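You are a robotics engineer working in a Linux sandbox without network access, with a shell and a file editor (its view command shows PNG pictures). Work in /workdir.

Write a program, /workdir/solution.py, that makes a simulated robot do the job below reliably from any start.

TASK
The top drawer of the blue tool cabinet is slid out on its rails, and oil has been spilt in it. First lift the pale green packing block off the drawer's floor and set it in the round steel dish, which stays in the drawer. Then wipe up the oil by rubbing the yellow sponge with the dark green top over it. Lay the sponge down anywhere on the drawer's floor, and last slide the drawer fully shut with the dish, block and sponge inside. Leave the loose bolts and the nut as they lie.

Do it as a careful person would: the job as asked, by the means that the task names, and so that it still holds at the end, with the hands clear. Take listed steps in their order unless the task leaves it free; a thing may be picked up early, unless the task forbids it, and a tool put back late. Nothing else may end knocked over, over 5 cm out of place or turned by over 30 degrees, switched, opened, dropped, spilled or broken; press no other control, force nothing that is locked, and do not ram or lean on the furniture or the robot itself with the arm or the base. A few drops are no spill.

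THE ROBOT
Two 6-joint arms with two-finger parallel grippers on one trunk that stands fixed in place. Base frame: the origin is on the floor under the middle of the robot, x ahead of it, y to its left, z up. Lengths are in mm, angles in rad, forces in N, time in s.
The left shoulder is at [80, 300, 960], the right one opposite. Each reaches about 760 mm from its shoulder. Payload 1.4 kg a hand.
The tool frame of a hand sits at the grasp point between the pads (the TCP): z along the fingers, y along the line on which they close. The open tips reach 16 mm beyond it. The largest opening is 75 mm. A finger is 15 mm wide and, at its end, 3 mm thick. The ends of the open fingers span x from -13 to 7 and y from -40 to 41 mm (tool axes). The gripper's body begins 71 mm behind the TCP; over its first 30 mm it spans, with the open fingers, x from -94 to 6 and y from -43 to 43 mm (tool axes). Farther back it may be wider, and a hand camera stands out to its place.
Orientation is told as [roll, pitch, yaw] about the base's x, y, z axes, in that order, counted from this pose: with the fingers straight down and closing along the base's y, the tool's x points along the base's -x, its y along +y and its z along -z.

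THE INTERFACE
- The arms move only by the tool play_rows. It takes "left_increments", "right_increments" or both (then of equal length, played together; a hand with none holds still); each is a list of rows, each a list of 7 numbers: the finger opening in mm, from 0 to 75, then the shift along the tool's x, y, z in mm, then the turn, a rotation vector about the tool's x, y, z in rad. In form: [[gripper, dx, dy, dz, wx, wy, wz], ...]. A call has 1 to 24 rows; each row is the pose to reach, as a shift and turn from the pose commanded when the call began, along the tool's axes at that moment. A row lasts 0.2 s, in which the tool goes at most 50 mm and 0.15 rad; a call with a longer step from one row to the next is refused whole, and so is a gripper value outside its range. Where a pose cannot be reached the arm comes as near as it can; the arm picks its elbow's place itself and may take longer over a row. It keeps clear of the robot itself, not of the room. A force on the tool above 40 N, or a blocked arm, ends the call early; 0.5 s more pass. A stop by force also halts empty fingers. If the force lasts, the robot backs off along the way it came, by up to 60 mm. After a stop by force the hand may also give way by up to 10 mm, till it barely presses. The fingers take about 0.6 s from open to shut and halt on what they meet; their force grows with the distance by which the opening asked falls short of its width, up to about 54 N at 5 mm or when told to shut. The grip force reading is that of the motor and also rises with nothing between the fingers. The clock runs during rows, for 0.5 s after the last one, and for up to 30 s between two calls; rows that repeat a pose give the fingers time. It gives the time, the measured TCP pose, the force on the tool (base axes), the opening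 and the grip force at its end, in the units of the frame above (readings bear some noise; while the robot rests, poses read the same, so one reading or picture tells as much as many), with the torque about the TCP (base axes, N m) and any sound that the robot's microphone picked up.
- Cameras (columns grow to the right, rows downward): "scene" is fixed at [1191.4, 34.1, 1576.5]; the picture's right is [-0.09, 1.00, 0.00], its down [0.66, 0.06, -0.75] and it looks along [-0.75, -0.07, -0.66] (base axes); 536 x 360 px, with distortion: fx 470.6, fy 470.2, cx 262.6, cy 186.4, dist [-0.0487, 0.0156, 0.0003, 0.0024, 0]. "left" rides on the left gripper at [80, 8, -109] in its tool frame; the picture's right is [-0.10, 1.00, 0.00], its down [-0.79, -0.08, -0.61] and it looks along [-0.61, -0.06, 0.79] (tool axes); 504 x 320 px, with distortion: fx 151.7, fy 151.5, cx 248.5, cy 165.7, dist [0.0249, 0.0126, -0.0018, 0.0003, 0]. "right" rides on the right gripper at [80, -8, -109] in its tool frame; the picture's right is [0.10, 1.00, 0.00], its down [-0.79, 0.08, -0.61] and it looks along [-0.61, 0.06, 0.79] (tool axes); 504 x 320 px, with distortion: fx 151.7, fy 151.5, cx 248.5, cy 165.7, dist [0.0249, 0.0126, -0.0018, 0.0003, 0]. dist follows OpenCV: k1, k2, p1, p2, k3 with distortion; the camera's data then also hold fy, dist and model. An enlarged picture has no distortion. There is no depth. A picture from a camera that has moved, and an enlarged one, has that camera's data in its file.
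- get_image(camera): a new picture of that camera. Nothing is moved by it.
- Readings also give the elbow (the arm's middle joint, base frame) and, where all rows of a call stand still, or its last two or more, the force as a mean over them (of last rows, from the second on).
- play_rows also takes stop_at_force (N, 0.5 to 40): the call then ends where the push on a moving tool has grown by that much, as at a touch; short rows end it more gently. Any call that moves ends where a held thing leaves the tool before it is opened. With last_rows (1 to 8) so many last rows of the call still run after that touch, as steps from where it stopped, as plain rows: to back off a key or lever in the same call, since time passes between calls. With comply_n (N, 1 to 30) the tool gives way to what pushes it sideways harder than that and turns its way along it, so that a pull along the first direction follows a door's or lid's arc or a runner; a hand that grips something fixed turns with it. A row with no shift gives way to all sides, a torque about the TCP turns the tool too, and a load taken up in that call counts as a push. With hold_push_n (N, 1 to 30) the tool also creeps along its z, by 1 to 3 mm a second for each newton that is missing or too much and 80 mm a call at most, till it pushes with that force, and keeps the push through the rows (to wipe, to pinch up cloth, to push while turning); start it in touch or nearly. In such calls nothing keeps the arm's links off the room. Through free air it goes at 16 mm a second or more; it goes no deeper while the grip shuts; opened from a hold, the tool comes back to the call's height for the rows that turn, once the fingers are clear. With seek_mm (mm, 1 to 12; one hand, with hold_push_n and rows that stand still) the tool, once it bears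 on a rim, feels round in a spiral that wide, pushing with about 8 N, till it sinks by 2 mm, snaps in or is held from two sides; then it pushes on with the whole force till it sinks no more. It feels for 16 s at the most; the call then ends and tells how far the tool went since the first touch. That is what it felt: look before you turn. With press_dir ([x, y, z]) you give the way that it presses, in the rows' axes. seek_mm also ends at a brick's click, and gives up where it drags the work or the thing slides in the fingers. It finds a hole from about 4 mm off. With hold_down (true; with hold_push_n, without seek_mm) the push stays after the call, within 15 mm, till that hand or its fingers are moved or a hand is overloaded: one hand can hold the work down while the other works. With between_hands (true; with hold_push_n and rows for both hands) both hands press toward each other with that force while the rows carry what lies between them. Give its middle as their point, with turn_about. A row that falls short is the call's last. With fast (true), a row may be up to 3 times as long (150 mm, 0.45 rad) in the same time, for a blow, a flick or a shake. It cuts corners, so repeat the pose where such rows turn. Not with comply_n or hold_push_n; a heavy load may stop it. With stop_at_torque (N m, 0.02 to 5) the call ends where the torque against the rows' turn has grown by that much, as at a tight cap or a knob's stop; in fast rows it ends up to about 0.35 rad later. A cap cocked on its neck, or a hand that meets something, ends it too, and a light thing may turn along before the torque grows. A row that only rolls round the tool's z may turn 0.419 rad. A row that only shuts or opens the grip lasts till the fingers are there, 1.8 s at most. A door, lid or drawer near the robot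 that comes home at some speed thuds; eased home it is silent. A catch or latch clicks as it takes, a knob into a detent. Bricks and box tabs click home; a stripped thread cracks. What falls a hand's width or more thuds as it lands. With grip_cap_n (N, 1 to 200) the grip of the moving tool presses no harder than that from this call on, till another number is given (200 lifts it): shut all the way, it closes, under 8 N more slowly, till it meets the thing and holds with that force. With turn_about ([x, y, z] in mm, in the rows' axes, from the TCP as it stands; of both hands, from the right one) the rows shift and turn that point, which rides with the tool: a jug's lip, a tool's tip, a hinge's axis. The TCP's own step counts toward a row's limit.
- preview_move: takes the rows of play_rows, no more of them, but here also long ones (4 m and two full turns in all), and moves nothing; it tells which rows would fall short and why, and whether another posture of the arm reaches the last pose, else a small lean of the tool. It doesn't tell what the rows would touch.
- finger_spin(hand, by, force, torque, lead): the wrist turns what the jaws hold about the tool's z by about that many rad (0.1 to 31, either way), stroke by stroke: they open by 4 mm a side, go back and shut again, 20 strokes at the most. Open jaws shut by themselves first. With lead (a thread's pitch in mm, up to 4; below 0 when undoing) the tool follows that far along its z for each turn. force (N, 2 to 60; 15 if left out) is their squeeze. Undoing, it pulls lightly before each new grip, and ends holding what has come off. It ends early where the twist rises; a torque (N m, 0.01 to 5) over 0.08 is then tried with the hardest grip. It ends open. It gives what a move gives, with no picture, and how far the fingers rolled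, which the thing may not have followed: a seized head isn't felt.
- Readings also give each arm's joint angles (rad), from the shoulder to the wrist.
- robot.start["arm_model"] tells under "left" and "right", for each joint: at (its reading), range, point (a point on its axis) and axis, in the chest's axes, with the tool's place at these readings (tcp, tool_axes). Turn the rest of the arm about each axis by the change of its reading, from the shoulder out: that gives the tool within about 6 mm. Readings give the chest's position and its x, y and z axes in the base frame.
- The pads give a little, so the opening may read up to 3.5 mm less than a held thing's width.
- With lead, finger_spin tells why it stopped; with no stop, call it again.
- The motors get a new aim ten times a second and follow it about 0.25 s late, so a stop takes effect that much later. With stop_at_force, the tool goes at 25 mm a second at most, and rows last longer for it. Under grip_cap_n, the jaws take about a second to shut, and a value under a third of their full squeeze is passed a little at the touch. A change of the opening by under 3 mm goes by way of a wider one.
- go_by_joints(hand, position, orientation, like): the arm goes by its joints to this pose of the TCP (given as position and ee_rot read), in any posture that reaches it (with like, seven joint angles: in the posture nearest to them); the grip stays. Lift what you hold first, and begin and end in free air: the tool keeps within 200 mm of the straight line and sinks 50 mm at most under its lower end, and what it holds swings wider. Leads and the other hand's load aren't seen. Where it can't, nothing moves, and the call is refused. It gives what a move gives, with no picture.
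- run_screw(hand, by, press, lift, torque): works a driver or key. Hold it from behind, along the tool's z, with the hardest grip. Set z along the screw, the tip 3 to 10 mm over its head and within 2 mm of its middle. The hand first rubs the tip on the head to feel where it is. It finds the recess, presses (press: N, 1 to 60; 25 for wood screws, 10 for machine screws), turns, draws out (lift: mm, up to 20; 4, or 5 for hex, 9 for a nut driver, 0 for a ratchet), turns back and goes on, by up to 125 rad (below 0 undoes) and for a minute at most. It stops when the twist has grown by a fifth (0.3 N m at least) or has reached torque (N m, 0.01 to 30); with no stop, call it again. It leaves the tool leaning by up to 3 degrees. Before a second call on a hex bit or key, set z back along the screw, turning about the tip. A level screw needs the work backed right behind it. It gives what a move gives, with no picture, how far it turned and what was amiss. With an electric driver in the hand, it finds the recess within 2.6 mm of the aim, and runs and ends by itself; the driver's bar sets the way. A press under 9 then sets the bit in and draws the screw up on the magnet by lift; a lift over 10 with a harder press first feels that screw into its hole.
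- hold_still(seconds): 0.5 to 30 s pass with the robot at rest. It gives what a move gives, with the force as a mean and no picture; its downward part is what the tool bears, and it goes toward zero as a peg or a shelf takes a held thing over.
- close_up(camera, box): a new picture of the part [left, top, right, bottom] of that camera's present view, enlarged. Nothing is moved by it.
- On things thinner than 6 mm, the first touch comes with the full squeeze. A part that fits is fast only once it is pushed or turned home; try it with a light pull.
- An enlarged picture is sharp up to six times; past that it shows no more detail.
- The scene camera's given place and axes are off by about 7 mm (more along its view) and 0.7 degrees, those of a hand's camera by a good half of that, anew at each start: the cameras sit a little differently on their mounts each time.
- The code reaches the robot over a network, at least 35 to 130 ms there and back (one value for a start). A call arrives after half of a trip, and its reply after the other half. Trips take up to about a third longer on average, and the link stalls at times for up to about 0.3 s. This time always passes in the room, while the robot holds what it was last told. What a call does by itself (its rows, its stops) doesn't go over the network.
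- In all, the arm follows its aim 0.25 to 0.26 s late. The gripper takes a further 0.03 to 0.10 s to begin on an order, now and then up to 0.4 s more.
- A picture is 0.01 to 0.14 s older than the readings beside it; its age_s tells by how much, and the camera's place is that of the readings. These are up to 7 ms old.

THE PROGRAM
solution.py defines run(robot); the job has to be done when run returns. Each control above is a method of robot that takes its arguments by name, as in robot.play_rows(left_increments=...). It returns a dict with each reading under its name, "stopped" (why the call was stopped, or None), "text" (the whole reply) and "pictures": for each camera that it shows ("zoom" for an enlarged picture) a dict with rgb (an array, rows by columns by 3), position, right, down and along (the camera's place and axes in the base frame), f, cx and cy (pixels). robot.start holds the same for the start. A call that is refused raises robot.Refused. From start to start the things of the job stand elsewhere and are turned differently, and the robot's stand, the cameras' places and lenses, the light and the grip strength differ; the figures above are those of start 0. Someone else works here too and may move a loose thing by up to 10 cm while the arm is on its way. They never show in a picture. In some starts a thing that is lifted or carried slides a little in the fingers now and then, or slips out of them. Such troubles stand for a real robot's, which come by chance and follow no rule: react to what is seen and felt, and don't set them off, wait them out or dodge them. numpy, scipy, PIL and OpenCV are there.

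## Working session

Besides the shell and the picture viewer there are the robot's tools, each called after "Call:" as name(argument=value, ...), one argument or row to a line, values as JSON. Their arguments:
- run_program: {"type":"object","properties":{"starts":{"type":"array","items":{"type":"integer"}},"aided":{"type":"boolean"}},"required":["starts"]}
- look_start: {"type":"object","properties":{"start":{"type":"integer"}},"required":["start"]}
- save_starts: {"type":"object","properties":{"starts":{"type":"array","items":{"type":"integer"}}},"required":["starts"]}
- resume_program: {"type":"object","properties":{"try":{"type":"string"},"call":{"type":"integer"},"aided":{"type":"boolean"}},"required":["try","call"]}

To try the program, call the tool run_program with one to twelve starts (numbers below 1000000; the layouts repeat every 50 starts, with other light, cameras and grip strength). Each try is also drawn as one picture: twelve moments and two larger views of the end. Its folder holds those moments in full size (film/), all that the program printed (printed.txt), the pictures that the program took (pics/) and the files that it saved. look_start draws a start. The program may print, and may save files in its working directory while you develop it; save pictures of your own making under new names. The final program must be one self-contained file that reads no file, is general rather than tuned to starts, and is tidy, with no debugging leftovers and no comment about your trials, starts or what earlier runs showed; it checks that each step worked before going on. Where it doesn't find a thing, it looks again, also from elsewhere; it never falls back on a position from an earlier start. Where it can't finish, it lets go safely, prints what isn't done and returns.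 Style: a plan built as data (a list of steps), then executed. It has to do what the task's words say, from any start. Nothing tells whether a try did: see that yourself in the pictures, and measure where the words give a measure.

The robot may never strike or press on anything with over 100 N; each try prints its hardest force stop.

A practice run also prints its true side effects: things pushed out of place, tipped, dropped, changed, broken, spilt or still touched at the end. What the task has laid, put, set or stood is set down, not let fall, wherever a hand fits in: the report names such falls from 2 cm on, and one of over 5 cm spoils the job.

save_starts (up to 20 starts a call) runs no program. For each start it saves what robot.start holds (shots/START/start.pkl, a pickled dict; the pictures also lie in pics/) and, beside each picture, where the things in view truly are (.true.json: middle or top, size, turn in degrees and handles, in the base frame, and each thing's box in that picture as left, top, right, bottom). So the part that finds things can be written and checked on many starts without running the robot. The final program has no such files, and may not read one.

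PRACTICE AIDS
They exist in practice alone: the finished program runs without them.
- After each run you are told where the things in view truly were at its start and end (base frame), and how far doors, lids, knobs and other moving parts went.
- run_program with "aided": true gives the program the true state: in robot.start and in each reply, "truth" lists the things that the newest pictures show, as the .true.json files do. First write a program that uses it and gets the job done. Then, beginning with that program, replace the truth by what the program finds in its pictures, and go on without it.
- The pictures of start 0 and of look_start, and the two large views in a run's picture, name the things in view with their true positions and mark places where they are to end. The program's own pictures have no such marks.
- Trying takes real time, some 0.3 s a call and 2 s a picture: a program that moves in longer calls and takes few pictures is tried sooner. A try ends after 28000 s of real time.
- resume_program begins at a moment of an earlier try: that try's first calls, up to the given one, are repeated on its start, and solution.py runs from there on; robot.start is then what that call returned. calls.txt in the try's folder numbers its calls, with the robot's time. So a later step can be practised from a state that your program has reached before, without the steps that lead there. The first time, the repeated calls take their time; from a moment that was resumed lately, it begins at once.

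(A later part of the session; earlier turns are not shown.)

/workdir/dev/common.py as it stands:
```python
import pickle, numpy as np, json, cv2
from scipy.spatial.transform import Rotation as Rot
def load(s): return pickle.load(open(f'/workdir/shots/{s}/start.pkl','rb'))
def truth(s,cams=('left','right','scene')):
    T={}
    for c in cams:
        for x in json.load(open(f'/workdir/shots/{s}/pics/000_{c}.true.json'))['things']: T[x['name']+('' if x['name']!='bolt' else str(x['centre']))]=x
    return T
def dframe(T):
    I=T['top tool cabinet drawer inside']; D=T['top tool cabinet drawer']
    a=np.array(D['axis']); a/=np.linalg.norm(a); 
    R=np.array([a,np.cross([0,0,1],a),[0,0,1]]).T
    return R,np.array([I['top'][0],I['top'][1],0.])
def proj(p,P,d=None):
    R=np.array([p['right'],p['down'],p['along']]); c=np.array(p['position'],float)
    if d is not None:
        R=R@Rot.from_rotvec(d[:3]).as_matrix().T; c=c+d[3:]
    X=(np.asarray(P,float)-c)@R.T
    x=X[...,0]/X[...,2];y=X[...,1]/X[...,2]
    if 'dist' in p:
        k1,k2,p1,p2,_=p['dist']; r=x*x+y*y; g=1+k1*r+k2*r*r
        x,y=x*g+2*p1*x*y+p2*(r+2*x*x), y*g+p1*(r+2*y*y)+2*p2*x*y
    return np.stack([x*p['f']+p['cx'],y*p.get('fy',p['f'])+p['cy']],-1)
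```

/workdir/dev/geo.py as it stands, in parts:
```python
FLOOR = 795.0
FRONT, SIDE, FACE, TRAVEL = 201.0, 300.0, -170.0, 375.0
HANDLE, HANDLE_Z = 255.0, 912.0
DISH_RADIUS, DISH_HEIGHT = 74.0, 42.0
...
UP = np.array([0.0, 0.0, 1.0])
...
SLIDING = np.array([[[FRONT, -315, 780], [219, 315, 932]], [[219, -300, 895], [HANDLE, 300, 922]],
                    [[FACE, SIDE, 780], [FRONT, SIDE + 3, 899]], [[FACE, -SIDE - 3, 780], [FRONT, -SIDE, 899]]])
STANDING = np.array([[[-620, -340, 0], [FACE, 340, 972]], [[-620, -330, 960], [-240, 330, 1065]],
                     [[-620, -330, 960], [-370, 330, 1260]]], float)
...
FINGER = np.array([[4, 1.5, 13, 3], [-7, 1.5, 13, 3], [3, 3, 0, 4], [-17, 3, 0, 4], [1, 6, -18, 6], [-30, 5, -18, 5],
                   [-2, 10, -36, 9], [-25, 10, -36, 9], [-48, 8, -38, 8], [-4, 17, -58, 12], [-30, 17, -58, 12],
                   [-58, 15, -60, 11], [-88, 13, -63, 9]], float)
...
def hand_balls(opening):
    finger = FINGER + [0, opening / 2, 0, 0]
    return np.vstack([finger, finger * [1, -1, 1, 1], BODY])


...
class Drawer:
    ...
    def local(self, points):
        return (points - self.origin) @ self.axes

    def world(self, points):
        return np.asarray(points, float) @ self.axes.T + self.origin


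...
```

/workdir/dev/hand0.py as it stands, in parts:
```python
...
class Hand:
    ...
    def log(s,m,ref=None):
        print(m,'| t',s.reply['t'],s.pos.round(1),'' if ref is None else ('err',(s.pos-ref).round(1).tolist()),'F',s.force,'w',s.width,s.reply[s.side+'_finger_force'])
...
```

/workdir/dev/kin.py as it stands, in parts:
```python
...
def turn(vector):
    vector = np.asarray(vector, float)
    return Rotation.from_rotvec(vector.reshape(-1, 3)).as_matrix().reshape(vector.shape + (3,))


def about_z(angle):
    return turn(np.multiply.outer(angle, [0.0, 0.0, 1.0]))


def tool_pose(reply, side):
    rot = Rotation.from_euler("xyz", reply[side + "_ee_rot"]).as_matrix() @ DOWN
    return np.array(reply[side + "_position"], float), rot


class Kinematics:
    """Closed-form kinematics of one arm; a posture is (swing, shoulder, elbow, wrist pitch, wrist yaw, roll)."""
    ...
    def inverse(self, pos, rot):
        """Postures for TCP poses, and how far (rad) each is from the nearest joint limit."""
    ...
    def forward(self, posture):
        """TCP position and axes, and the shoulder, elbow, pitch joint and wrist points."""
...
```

View /workdir/dev/v.png

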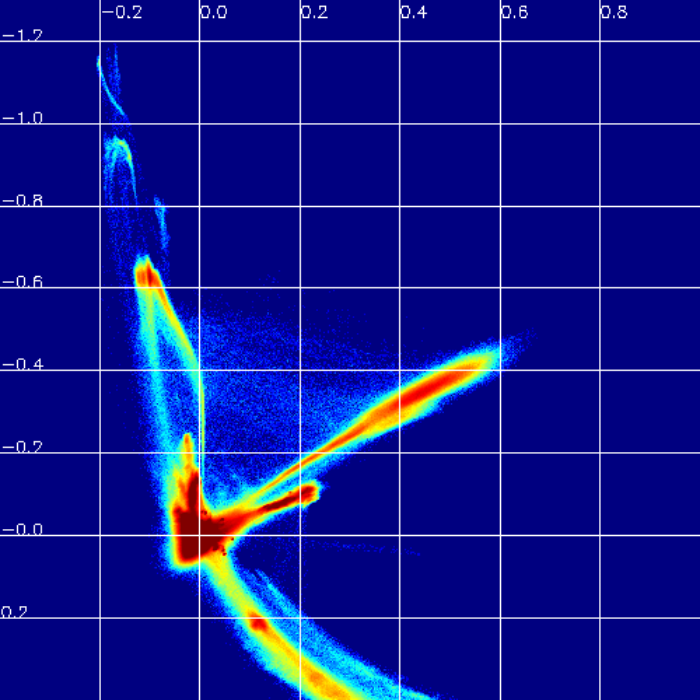

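```bash
cd /workdir/dev; cat > see.py <<'E'


def corners(low, high):
    return np.array([[x, y, z] for x in (low[0], high[0]) for y in (low[1], high[1]) for z in (low[2], high[2])], float)


def slab(length, width, radius, heights):
    """Corner points of a rounded rectangle at each of the heights."""
    angle = np.radians([[a + b for b in (0, 45, 90)] for a in (0, 90, 180, 270)])
    centre = np.array([[1, 1], [-1, 1], [-1, -1], [1, -1]]) * [length / 2 - radius, width / 2 - radius]
    flat = (centre[:, None] + radius * np.stack([np.cos(angle), np.sin(angle)], -1)).reshape(-1, 2)
    return np.vstack([np.c_[flat, np.full(len(flat), z)] for z in heights])


SHAPES = {"block": np.vstack([corners((-36, -20, 0), (36, 20, 0)), corners((-30, -14, 16), (30, 14, 16))])[::2],
          "sponge": slab(92, 62, 7, (25, 31))}


def refine(residuals, guess, steps, sigmas, scale, rounds=8):
    """Robust least squares, with a prior of the given widths round the guess."""
    x, prior = np.array(guess, float), 1 / np.square(sigmas)
    for _ in range(rounds):
        error = residuals(x) / scale
        slope = np.stack([(residuals(x + h) - residuals(x - h)) / (2 * scale * h.sum()) for h in np.diag(steps)], 1)
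        weight = 1 / (1 + error ** 2) ** 1.5 * min(1.0, 150 / len(error))
        x -= np.linalg.solve(slope.T @ (slope * weight[:, None]) + np.diag(prior),
                             slope.T @ (error * weight) + prior * (x - guess))
    return x


def blocked(eye, points, boxes):
    """Whether a box lies on the line from the eye to each point."""
    hit = np.zeros(np.broadcast(eye, points).shape[:-1], bool)
    way = points - eye + 1e-6
    for low, high in boxes:
        first, second = (low - eye) / way, (high - eye) / way
        hit |= np.maximum(np.minimum(first, second).max(-1), 0) < np.minimum(np.maximum(first, second).min(-1), 1)
    return hit


class View:
    """A picture freed of distortion and colour cast, with its camera."""

    def __init__(self, picture, shift):
        rgb, self.f, self.centre = picture["rgb"], picture["f"], np.array([picture["cx"], picture["cy"]])
        self.axes = np.array([picture["right"], picture["down"], picture["along"]], float)
        self.position = np.array(picture["position"], float) + shift
        if picture.get("dist") is not None:
            lens = np.array([[self.f, 0, self.centre[0]], [0, self.f, self.centre[1]], [0, 0, 1]])
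            true_lens = lens.copy()
            true_lens[1, 1] = picture.get("fy", self.f)
            maps = cv2.initUndistortRectifyMap(true_lens, np.array(picture["dist"], float), None, lens, rgb.shape[1::-1], cv2.CV_32F)
            rgb = cv2.remap(rgb, *maps, cv2.INTER_LINEAR, borderMode=cv2.BORDER_REPLICATE)
        self.rgb = rgb
        colour = cv2.GaussianBlur(rgb.astype(np.float32), (0, 0), 0.7)
        self.light = colour.mean(2)
        grey = (self.light > 25) & (self.light < 230) & (np.ptp(colour, axis=2) < 0.22 * self.light)
        if grey.sum() > 500:
            colour /= np.median(colour[grey] / self.light[grey, None], 0)
        red, green, blue = np.moveaxis(np.log(colour + 8), 2, 0)
        self.green, self.blue = green - red, blue - green
        self.covered = np.zeros(self.light.shape, np.uint8)

    def depth(self, points):
        return (points - self.position) @ self.axes[2]

    def project(self, points):
        seen = (points - self.position) @ self.axes.T
        return seen[..., :2] / np.maximum(seen[..., 2:], 1) * self.f + self.centre

    def onto(self, pixels, height):
        way = (pixels - self.centre) / self.f @ self.axes[:2] + self.axes[2]
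        return self.position + way * ((height - self.position[2]) / np.minimum(way[..., 2:], -1e-3))

    def sample(self, image, pixels, outside=0.0):
        grid = pixels.reshape(-1, pixels.shape[-2], 2).astype(np.float32)
        return cv2.remap(image, grid, None, cv2.INTER_LINEAR, borderValue=outside).reshape(pixels.shape[:-1])

    def cover(self, groups, margin):
        """Mark the outline of each group of balls as hidden."""
        ring = about_z(np.arange(8) * np.pi / 4)[:, :, 0] @ self.axes
        for balls in groups:
            points = (balls[:, None, :3] + ring * (balls[:, 3, None, None] + margin)).reshape(-1, 3)
            points = points[self.depth(points) > 15]
            if len(points) > 2:
                cv2.fillConvexPoly(self.covered, cv2.convexHull(self.project(points).astype(np.int32)), 1)

    def shows(self, points, drawer, margin=4.0):
        """Whether each point is in the picture, behind neither the robot nor the furniture."""
        boxes = np.vstack([SLIDING, STANDING[:1]]) + np.array([[-margin], [margin]])
        pixels = self.project(points)
        inside = np.all((pixels > 2) & (pixels < np.array(self.light.shape[::-1]) - 3), -1)
        free = self.sample(self.covered, pixels) == 0
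        return inside & free & ~blocked(drawer.local(self.position), drawer.local(points), boxes)

    def blueness(self):
        return np.where(self.blue > 0.02, np.clip((self.blue + self.green - 0.12) / 0.24, 0, 1), 0).astype(np.float32)


def paint_cabinet(view, drawer, slid=0.0):
    """How blue each pixel would be, with the drawer slid in that far."""
    rims = [((-176, -337, 960), (FACE, 337, 972)), ((-570, 331, 960), (FACE, 337, 972)), ((-570, -337, 960), (FACE, -331, 972))]
    inner, outer = 204 - slid, 218.5 - slid
    parts = [[(((-620, -337, 700), (FACE, 337, 960)), 255), (((-620, -331, 960), (-176, 331, 960)), 0)] + [(r, 255) for r in rims],
             [(((FACE, -302, 790), (max(inner, FACE), 302, 898)), 0)],
             [(((inner, -314, 785), (outer, 314, 931.5)), 255)], [(((outer, -297, 905), (HANDLE - slid, 297, 922)), 0)]]
    nearest = int(np.searchsorted([FACE, max(inner, FACE), outer], drawer.local(view.position)[0]))
    rows, columns = view.light.shape
    canvas = np.zeros((3 * rows, 3 * columns), np.uint8)
    for index in [*range(nearest), *range(3, nearest, -1), nearest]:
        for box, value in parts[index]:
            outline = (view.project(drawer.world(corners(*box))) * 3 + 1) * 16
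            cv2.fillConvexPoly(canvas, cv2.convexHull(outline.astype(np.int32)), value, cv2.LINE_8, 4)
    return cv2.resize(canvas, (columns, rows), interpolation=cv2.INTER_AREA).astype(np.float32) / 255


def find_drawer(view):
    """The open drawer, from the blue edges of its front and of the cabinet's top; None if they don't show."""
    blue, cell = view.blueness(), 6
    grid = np.stack(np.meshgrid(np.arange(-300, 1500, cell), np.arange(-1000, 1000, cell), indexing="ij"), -1)
    flat = {z: cv2.GaussianBlur(view.sample(blue, view.project(np.dstack([grid, np.full(grid.shape[:2], z)]))), (0, 0), 1)
            for z in (930, 968)}
    across, back = np.arange(-300, 301, 30), np.arange(-200, -450, -30)
    marks = ([(211, v, 930, 1) for v in across] + [(243, v, 930, -1) for v in across[::2]]
             + [(-173, v, 968, 1) for v in across] + [(-205, v, 968, -1) for v in across[::2]]
             + [(u, v, 968, 1) for u in back for v in (-334, 334)] + [(u, v, 968, -0.5) for u in back for v in (-305, 305)]
             + [(211, v, 930, w) for v, w in ((-308, 2), (308, 2), (-345, -2), (345, -2))])
    marks, best = np.array(marks, float), (0, None)
    for heading in np.radians(np.arange(90, 270, 2)):
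        shifts = np.rint((marks[:, :3] @ about_z(heading).T)[:, :2] / cell).astype(int)
        score = sum(w * flat[int(z)][110 + i:190 + i, 105 + j:230 + j] for (i, j), (_, _, z, w) in zip(shifts, marks))
        if score.max() > best[0]:
            i, j = np.unravel_index(score.argmax(), score.shape)
            best = (score.max(), [*grid[110 + i, 105 + j], heading])
    pose = best[1]
    if pose is None:
        return None
    for blur in (3.0, 1.5):
        def painted(x):
            return cv2.GaussianBlur(paint_cabinet(view, Drawer(*x)), (0, 0), blur)
        edges = (np.abs(painted(pose) - 0.5) < 0.47) & (view.covered == 0)
        if edges.sum() < 500:
            return None
        seen = cv2.GaussianBlur(blue, (0, 0), blur)[edges]
        pose = refine(lambda x: painted(x)[edges] - seen, pose, [1.5, 1.5, 0.004], [50, 50, 0.1], 0.25, 4)
    return Drawer(*pose) if np.corrcoef(painted(pose)[edges], seen)[0, 1] > 0.55 else None


class Sighting:
    """Where a thing lies, and the lean and height error of the hand whose camera saw it."""

    def __init__(self, x, shown):
        self.centre, self.yaw, self.shown = np.array([x[0], x[1], FLOOR]), x[2], shown
        self.lean, self.rise = np.array([x[3], x[4], 0.0]), x[5]


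def green_patches(view, name):
    """Masks of the patches with the block's pale green or the sponge's dark green, largest first."""
    tint = view.blue + 0.61 * view.green
    smooth = cv2.GaussianBlur(np.where(view.green > 0.07, tint, 0), (0, 0), 1.5)
    greenish = (view.blue < -0.15 * view.green) & (view.light > 14)
    mask = greenish & ((view.green > 0.085) & (smooth > -0.008) if name == "block" else (view.green > 0.15) & (smooth < 0.008))
    mask = cv2.morphologyEx(mask.astype(np.uint8), cv2.MORPH_OPEN, np.ones((3, 3)))
    count, labels, stats, _ = cv2.connectedComponentsWithStats(mask)
    for index in 1 + np.argsort(-stats[1:, 4])[:6]:
        patch = labels == index
        if stats[index, 4] > 40 and (np.median(view.green[patch]) < 0.28 if name == "block" else np.median(tint[patch]) < -0.02):
            yield patch


def find_thing(view, drawer, name, tcp=None, base=0.0):
    """Fit the outline of the block or the sponge; with a hand's TCP, the error of that hand's pose is fitted too."""
    shape, pivot = SHAPES[name], view.position if tcp is None else tcp
    level = FLOOR + base + shape[:, 2].mean()
    sigmas = [300, 300, 3] + ([1e-6] * 3 if tcp is None else [0.05, 0.05, 5])
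    inner = np.stack(np.meshgrid(np.linspace(-.85, .85, 9), np.linspace(-.7, .7, 5), [1.0]), -1).reshape(-1, 3) * shape.max(0)

    def placed(points, x):
        return (points @ about_z(x[2]).T + [x[0], x[1], FLOOR + base - x[5]] - pivot) @ turn([x[3], x[4], 0]) + pivot

    best = (0.55, None)
    for patch in green_patches(view, name):
        middle = view.onto(np.argwhere(patch).mean(0)[::-1], level)
        u, v, _ = drawer.local(middle)
        if not (FACE - 30 < u < FRONT + 30 and abs(v) < SIDE + 30):
            continue
        edge = max(cv2.findContours(patch.astype(np.uint8), cv2.RETR_EXTERNAL, cv2.CHAIN_APPROX_NONE)[0], key=len)[:, 0]
        edge = edge[::len(edge) // 150 + 1].astype(float)
        edge = edge[view.shows(view.onto(edge, level), drawer)]
        if len(edge) < 15:
            continue
        size = view.depth(middle) / view.f

        def outside(x):
            hull = cv2.convexHull(view.project(placed(shape, x)).astype(np.float32))[:, 0].astype(float)
            normal = (np.roll(hull, -1, 0) - hull)[:, ::-1] * [1, -1]
            normal /= np.linalg.norm(normal, axis=1, keepdims=True)
            return (edge @ normal.T - (hull * normal).sum(1)).max(1) * size

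        steps, scale = [0.3, 0.3, 0.005, 0.003, 0.003, 0.3], max(1.0, 0.8 * size)
        starts = [refine(lambda x: outside(np.r_[x, 0, 0, 0]), [*middle[:2], yaw], steps[:3], sigmas[:3], 6.0, 5)
                  for yaw in np.arange(4) * np.pi / 4]
        for guess in sorted(starts, key=lambda x: np.abs(outside(np.r_[x, 0, 0, 0])).mean())[:2]:
            x = refine(outside, np.r_[guess, 0, 0, 0], steps, sigmas, scale, 10)
            top = placed(inner, x)
            shown = view.shows(top, drawer, 0)
            if shown.mean() > 0.3:
                filled = view.sample(patch.astype(np.float32), view.project(top))[shown].mean()
                match = filled * np.mean(1 / (1 + (outside(x) / (3 * scale)) ** 2))
                if match > best[0]:
                    best = (match, Sighting(x, shown.mean()))
                    best[1].match = match
    return best[1]


def find_dish(view, drawer, near=None, reach=130):
    """The middle of the dish, from the round edge of its rim; None if no such edge stands out."""
    shade = np.log(cv2.GaussianBlur(view.light, (0, 0), 1) + 25)
    spokes = about_z(np.arange(60) * np.pi / 30)[:, :, 0]

    def score(centres, width):
        rim = centres[:, None] + (DISH_RADIUS - 1) * spokes + DISH_HEIGHT * UP
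        shown = view.shows(rim, drawer)
        ring = np.array([view.sample(shade, view.project(rim + k * width * spokes)) for k in (-1, 0, 1)])
        slide = width * np.cross(UP, spokes)
        along = np.abs(view.sample(shade, view.project(rim + slide)) - view.sample(shade, view.project(rim - slide)))
        edge = np.clip((np.abs(np.diff(ring, axis=0)).sum(0) - along) / 0.25, 0, 1)
        return (edge * shown).sum(1) / np.maximum(shown.sum(1), 30)

    def mesh(us, vs):
        return np.stack(np.meshgrid(us, vs, [0.0]), -1).reshape(-1, 3)

    centres = drawer.world(mesh(np.arange(FACE + 50, FRONT - 55, 4), np.arange(55 - SIDE, SIDE - 55, 4)) + FLOOR * UP)
    if near is not None:
        centres = centres[np.linalg.norm(centres - near, axis=1) < reach]
    centres = centres[score(centres, 5).argmax()] + mesh(np.arange(-5, 6), np.arange(-5, 6))
    scores = score(centres, 4)
    find_dish.score = scores.max()
    return centres[scores.argmax()] if scores.max() > 0.55 else None
E
cat > t2.py <<'E'
from common import *
import time,sys
exec(open('kin.py').read()+open('geo.py').read()+open('see.py').read())
def groups(S):
    G=[]
    for side in('left','right'):
        k=Kinematics(S,side); p,r=tool_pose(S,side); J=k.forward(k.inverse(p,r)[0])[2]; B=hand_balls(75); B=np.c_[B[:,:3]@r.T+p,B[:,3]]; n=len(FINGER)
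        G+=[B[:n],B[n:2*n],B[2*n:-4],B[-4:]]+[np.c_[J[i:i+2],[42,42]] for i in range(3)]
    return G
for s in range(int(sys.argv[1]),50,2):
    S=load(s);T=truth(s);R,o=dframe(T); t0=time.time(); v=View(S['pictures']['scene'],0); v.cover(groups(S),10); d=find_drawer(v); t1=time.time()
    if d is None: print(s,'no drawer'); continue
    out=f"{s:2d} dr {(d.origin-o)[:2].round().astype(int)} {np.degrees(d.heading-np.arctan2(R[1,0],R[0,0])%(2*np.pi)):.1f}"
    for n,N in(('block','packing block'),('sponge','sponge')):
        f=find_thing(v,d,n); t=T[N]
        if f is None: out+=f' | {n} NONE'; continue
        if n=='block': yaw=np.radians(t['yaw'])
        else: C=np.array(t['corners']);e=max([C[1]-C[0],C[2]-C[1]],key=lambda x:np.linalg.norm(x[:2])); yaw=np.arctan2(e[1],e[0])
        out+=f" | {(d.local(f.centre)-(t['centre']-o)@R)[:2].round().astype(int)} {(np.degrees(f.yaw-yaw)+90)%180-90:.0f} m{f.match:.2f} s{f.shown:.1f}"
    c=find_dish(v,d); out+=f" | dish {None if c is None else (d.local(c)-(T['steel parts dish']['centre']-o)@R)[:2].round().astype(int)} {find_dish.score:.2f}"
    print(out,flush=True)
print(t1-t0,time.time()-t1)
E
export OMP_NUM_THREADS=1; (python3 t2.py 0 > a0 & python3 t2.py 1 > a1; wait); sort -n a0 a1
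```

```text
0 no drawer
0.32025790214538574 0.6322252750396729
0.5109317302703857 1.7642974853515625e-05
1 no drawer
2 no drawer
 3 dr [-23 -11] 0.6 | [-4 -8] 0 m0.85 s1.0 | [-3 -2] -0 m0.95 s1.0 | dish [ -3 -14] 0.60
 4 dr [ -7 -10] -0.6 | [-7 -1] 1 m0.90 s1.0 | [-6  1] -1 m0.96 s1.0 | dish [-3  1] 0.86
 5 dr [-23  -7] 0.2 | [-5 -2] -0 m0.86 s1.0 | [-5  2] -0 m0.89 s1.0 | dish [-13  -4] 0.83
 6 dr [ -1 -25] 0.2 | [-3 -2] -1 m0.88 s1.0 | [-3 -3] 1 m0.95 s0.9 | dish [-14  -1] 0.71
7 no drawer
8 no drawer
9 no drawer
10 no drawer
11 no drawer
12 no drawer
13 no drawer
14 no drawer
15 no drawer
16 no drawer
17 no drawer
18 no drawer
19 no drawer
20 no drawer
21 no drawer
22 no drawer
23 no drawer
24 no drawer
25 dr [-3 -9] -1.0 | [ 0 -2] -2 m0.93 s1.0 | [-2 -2] -0 m0.98 s1.0 | dish [-3 -3] 0.77
26 no drawer
27 no drawer
28 dr [-6  5] -0.2 | [-6  8] -7 m0.72 s1.0 | [-7 13] -0 m0.87 s1.0 | dish [-11   3] 0.88
29 no drawer
30 dr [-18  23] -0.3 | [-4  4] 3 m0.92 s1.0 | [-2 15] 0 m0.89 s1.0 | dish [1 1] 0.82
31 no drawer
32 no drawer
33 no drawer
34 no drawer
35 no drawer
36 no drawer
37 dr [-18 -13] 0.5 | [-4  1] -1 m0.79 s1.0 | [-1  5] -2 m0.92 s1.0 | dish [-9  4] 0.92
38 dr [-9 18] -1.7 | [-5  3] -3 m0.90 s1.0 | [-9  2] -2 m0.98 s0.9 | dish [-2  2] 0.75
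39 no drawer
40 no drawer
41 no drawer
42 dr [-17 -12] -0.3 | [-9  1] 1 m0.83 s1.0 | [-8  5] -1 m0.96 s1.0 | dish [-12   4] 0.69
43 dr [-3  5] 0.3 | [0 0] -0 m0.92 s1.0 | [2 0] -1 m0.97 s0.9 | dish [-2 -3] 0.86
44 dr [-29  13] 0.3 | [-3  0] 0 m0.89 s1.0 | [-3  5] 1 m0.91 s1.0 | dish [-7  4] 0.69
45 dr [-10   8] -1.1 | [-4  1] 0 m0.91 s1.0 | [-4  4] -2 m0.94 s1.0 | dish [-4  7] 0.77
46 dr [-12  -5] -0.1 | [-7  4] 1 m0.80 s1.0 | [-6  8] 1 m0.96 s1.0 | dish [-8  5] 0.84
47 no drawer
48 dr [-24  -4] 0.7 | [-7 -5] 1 m0.81 s1.0 | [-6  1] 1 m0.94 s1.0 | dish [-16  -5] 0.87
49 no drawer
```

```bash
cd /workdir; ls; ls dev; wc -l dev/*.py; cat dev/kin.py dev/geo.py
```

```text
dev
pics
runs
shots
solution.py
start0
a0
a1
all.txt
common.py
exp1.py
exp2.py
exp3.py
feas.py
fitdims.py
geo.py
hand0.py
kin.py
rect.py
see.py
sheet.py
sheet0.png
sheet1.png
sheet2.png
sheet3.png
sheet4.png
sheet5.png
t1.py
t2.py
tab.py
v.png
v1.py
v2.png
v3.py
vo.py
   23 dev/common.py
   29 dev/exp1.py
  109 dev/exp2.py
   25 dev/exp3.py
   29 dev/feas.py
   84 dev/fitdims.py
  104 dev/geo.py
   41 dev/hand0.py
   75 dev/kin.py
   16 dev/rect.py
  239 dev/see.py
   22 dev/sheet.py
   23 dev/t1.py
   22 dev/t2.py
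   16 dev/tab.py
   17 dev/v1.py
    6 dev/v3.py
    9 dev/vo.py
  889 total
import numpy as np
import cv2
from scipy.spatial.transform import Rotation

DOWN = np.diag([-1.0, 1.0, -1.0])


def turn(vector):
    vector = np.asarray(vector, float)
    return Rotation.from_rotvec(vector.reshape(-1, 3)).as_matrix().reshape(vector.shape + (3,))


def about_z(angle):
    return turn(np.multiply.outer(angle, [0.0, 0.0, 1.0]))


def tool_pose(reply, side):
    rot = Rotation.from_euler("xyz", reply[side + "_ee_rot"]).as_matrix() @ DOWN
    return np.array(reply[side + "_position"], float), rot


class Kinematics:
    """Closed-form kinematics of one arm; a posture is (swing, shoulder, elbow, wrist pitch, wrist yaw, roll)."""

    def __init__(self, start, side):
        model = start["arm_model"][side]
        point = np.array(model["point"]) + start["chest position"]
        axis, at, axes = np.array(model["axis"]), np.array(model["at"]), np.array(model["tool_axes"])
        self.base = np.array([point[0][0], point[0][1], point[1][2]])
        self.offset = np.linalg.norm((point[1] - point[0])[:2])
        upper, fore = point[3] - point[1], point[4] - point[3]
        self.upper, self.fore = np.linalg.norm(upper), np.linalg.norm(fore)
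        self.crook = at[3] - np.arccos(upper @ fore / self.upper / self.fore)
        wrist = point[5] + axis[5] * ((point[6] - point[5]) @ axis[5])
        self.link = np.linalg.norm(wrist - point[4])
        self.tcp = (np.array(model["tcp"]) + start["chest position"] - wrist) @ axes
        limits = np.array(model["range"])[[0, 1, 3, 4, 5, 6]]
        limits[0] = np.sort(limits[0] * axis[0][2])
        limits[2, 0] = self.crook
        limits[4] -= np.pi / 2
        self.limits = limits

    def inverse(self, pos, rot):
        """Postures for TCP poses, and how far (rad) each is from the nearest joint limit."""
        wrist = pos - rot @ self.tcp - self.base
        swing = np.arctan2(wrist[..., 1], wrist[..., 0])
        local = about_z(-swing) @ rot
        pitch = np.arctan2(local[..., 0, 2], local[..., 2, 2]) % (2 * np.pi)
        yaw = np.arcsin(np.clip(local[..., 1, 2], -1, 1))
        roll = np.arctan2(local[..., 1, 0], local[..., 1, 1])
        out = np.hypot(wrist[..., 0], wrist[..., 1]) - self.offset - self.link * np.sin(pitch)
        up = wrist[..., 2] - self.link * np.cos(pitch)
        cosine = (out ** 2 + up ** 2 - self.upper ** 2 - self.fore ** 2) / (2 * self.upper * self.fore)
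        bend = np.arccos(np.clip(cosine, -1, 1))
        shoulder = np.arctan2(out, up) - np.arctan2(self.fore * np.sin(bend), self.upper + self.fore * np.cos(bend))
        elbow = bend + self.crook
        posture = np.stack([swing, shoulder, elbow, pitch - shoulder - elbow, yaw, roll], -1)
        room = np.minimum(posture - self.limits[:, 0], self.limits[:, 1] - posture)
        room[..., 2] = np.where(cosine < 1, room[..., 2] - 0.25, 1 - cosine - 0.25)
        return posture, room.min(-1)

    def forward(self, posture):
        """TCP position and axes, and the shoulder, elbow, pitch joint and wrist points."""
        swing, shoulder, elbow, wrist, yaw, roll = np.moveaxis(posture, -1, 0)

        def along(angle):
            return np.stack([np.sin(angle) * np.cos(swing), np.sin(angle) * np.sin(swing), np.cos(angle)], -1)

        pitch = shoulder + elbow + wrist
        steps = [self.base + self.offset * along(np.full_like(swing, np.pi / 2)), self.upper * along(shoulder),
                 self.fore * along(shoulder + elbow - self.crook), self.link * along(pitch)]
        joints = np.cumsum(np.stack(steps, -2), -2)
        rot = (about_z(swing) @ turn(np.multiply.outer(pitch, [0.0, 1.0, 0.0]))
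               @ turn(np.multiply.outer(yaw, [-1.0, 0.0, 0.0])) @ about_z(roll))
        return joints[..., 3, :] + rot @ self.tcp, rot, joints

FLOOR = 795.0
FRONT, SIDE, FACE, TRAVEL = 201.0, 300.0, -170.0, 375.0
HANDLE, HANDLE_Z = 255.0, 912.0
DISH_RADIUS, DISH_HEIGHT = 74.0, 42.0
BLOCK, SPONGE = (72.0, 40.0, 16.0), (90.0, 60.0, 31.0)
TIP = 16.0
UP = np.array([0.0, 0.0, 1.0])

# Boxes (low corner, high corner) in the drawer's frame: u out along the rails, v across, z up.
SLIDING = np.array([[[FRONT, -315, 780], [219, 315, 932]], [[219, -300, 895], [HANDLE, 300, 922]],
                    [[FACE, SIDE, 780], [FRONT, SIDE + 3, 899]], [[FACE, -SIDE - 3, 780], [FRONT, -SIDE, 899]]])
STANDING = np.array([[[-620, -340, 0], [FACE, 340, 972]], [[-620, -330, 960], [-240, 330, 1065]],
                     [[-620, -330, 960], [-370, 330, 1260]]], float)

# Balls (x, y, z, radius) in the tool's frame; a finger's y counts from its pad.
FINGER = np.array([[4, 1.5, 13, 3], [-7, 1.5, 13, 3], [3, 3, 0, 4], [-17, 3, 0, 4], [1, 6, -18, 6], [-30, 5, -18, 5],
                   [-2, 10, -36, 9], [-25, 10, -36, 9], [-48, 8, -38, 8], [-4, 17, -58, 12], [-30, 17, -58, 12],
                   [-58, 15, -60, 11], [-88, 13, -63, 9]], float)
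BODY = np.array([[x, y, -79, 11] for x in (-84, -44, -4) for y in (-34, 0, 34)]
                + [[-44, 0, z, 31] for z in (-105, -135, -165)]
                + [[-82, 0, -102, 17], [10, 0, -118, 10], [35, 0, -118, 10], [60, 0, -118, 11], [86, 0, -120, 21]], float)


def hand_balls(opening):
    finger = FINGER + [0, opening / 2, 0, 0]
    return np.vstack([finger, finger * [1, -1, 1, 1], BODY])


def box_distance(points, boxes):
    points = np.ascontiguousarray(np.moveaxis(points, -1, 0), np.float32)
    nearest = np.inf
    for low, high in boxes.tolist():
        squares = sum(np.maximum(np.maximum(a - p, p - b), 0) ** 2 for a, b, p in zip(low, high, points))
        nearest = np.minimum(nearest, squares)
    return np.sqrt(nearest)


class Drawer:
    def __init__(self, x, y, heading):
        self.origin, self.axes, self.heading = np.array([x, y, 0.0]), about_z(heading), heading

    def local(self, points):
        return (points - self.origin) @ self.axes

    def world(self, points):
        return np.asarray(points, float) @ self.axes.T + self.origin


def clearance(kin, drawer, dish, pos, rot, opening):
    """Per pose: the hand's least gap (mm) to the furniture and the dish, and the room (rad) left in the joints."""
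    balls = hand_balls(opening)
    posture, room = kin.inverse(pos, rot)
    points = pos[..., None, :] + balls[:, :3] @ np.swapaxes(rot, -1, -2)
    gap = box_distance(drawer.local(points), np.vstack([SLIDING, STANDING]))
    if dish is not None:
        rim = np.hypot(np.linalg.norm((points - dish)[..., :2], axis=-1) - DISH_RADIUS + 2,
                       np.maximum(points[..., 2] - FLOOR - DISH_HEIGHT, 0))
        gap = np.minimum(gap, rim)
    gap = np.minimum(gap, np.where(balls[:, 2] < -30, points[..., 2] - FLOOR, np.inf)) - balls[:, 3]
    slack = 0.05 * np.linalg.norm(balls[:, [0, 2]], axis=1)
    return (gap - slack).min(-1), room


def grips(yaw, pitches, rolls):
    """Tool axes that close across a thing lying at this yaw, with their pitch and roll."""
    flip, pitch, roll = (g.ravel() for g in np.meshgrid([0, np.pi], pitches, rolls, indexing="ij"))
    rot = about_z(yaw + flip) @ turn(np.outer(roll, [1, 0, 0])) @ turn(np.outer(pitch, [0, 1, 0])) @ DOWN
    return rot, pitch, roll


def search(score, low, high, count=1500, rounds=7):
    """The best point of a box for a vectorised score, by mutating the best samples."""
    rng = np.random.default_rng(0)
    low, high = np.array(low, float), np.array(high, float)
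    points = rng.uniform(low, high, (3 * count, len(low)))
    values = score(points)
    for spread in np.geomspace(0.15, 0.015, rounds):
        best = np.argsort(-values)[:count // 25]
        fresh = points[rng.choice(best, count)] + rng.normal(size=(count, len(low))) * spread * (high - low)
        fresh = np.clip(fresh, low, high)
        points, values = np.vstack([points[best], fresh]), np.concatenate([values[best], score(fresh)])
    return points[values.argmax()], values.max()


def apply(rot, vector):
    return (rot @ np.asarray(vector, float)[..., None])[..., 0]


def tool_axes(yaw, pitch, roll):
    return about_z(yaw) @ turn(np.multiply.outer(roll, [1, 0, 0])) @ turn(np.multiply.outer(pitch, [0, 1, 0])) @ DOWN


def tip_depth(rot, opening):
    """How far the lowest corner of the fingertips lies below the TCP."""
    down = -rot[..., 2, :]
    return TIP * down[..., 2] + np.maximum(7 * down[..., 0], -10 * down[..., 0]) + np.abs(down[..., 1]) * (opening / 2 + 2)


def over(spot, rot, opening, height):
    """The TCP position with the pads over a spot and the lowest fingertip at a height above the floor."""
    pos = spot - apply(rot, [-2, 0, 10])
    pos[..., 2] = FLOOR + height + tip_depth(rot, opening)
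    return pos
```

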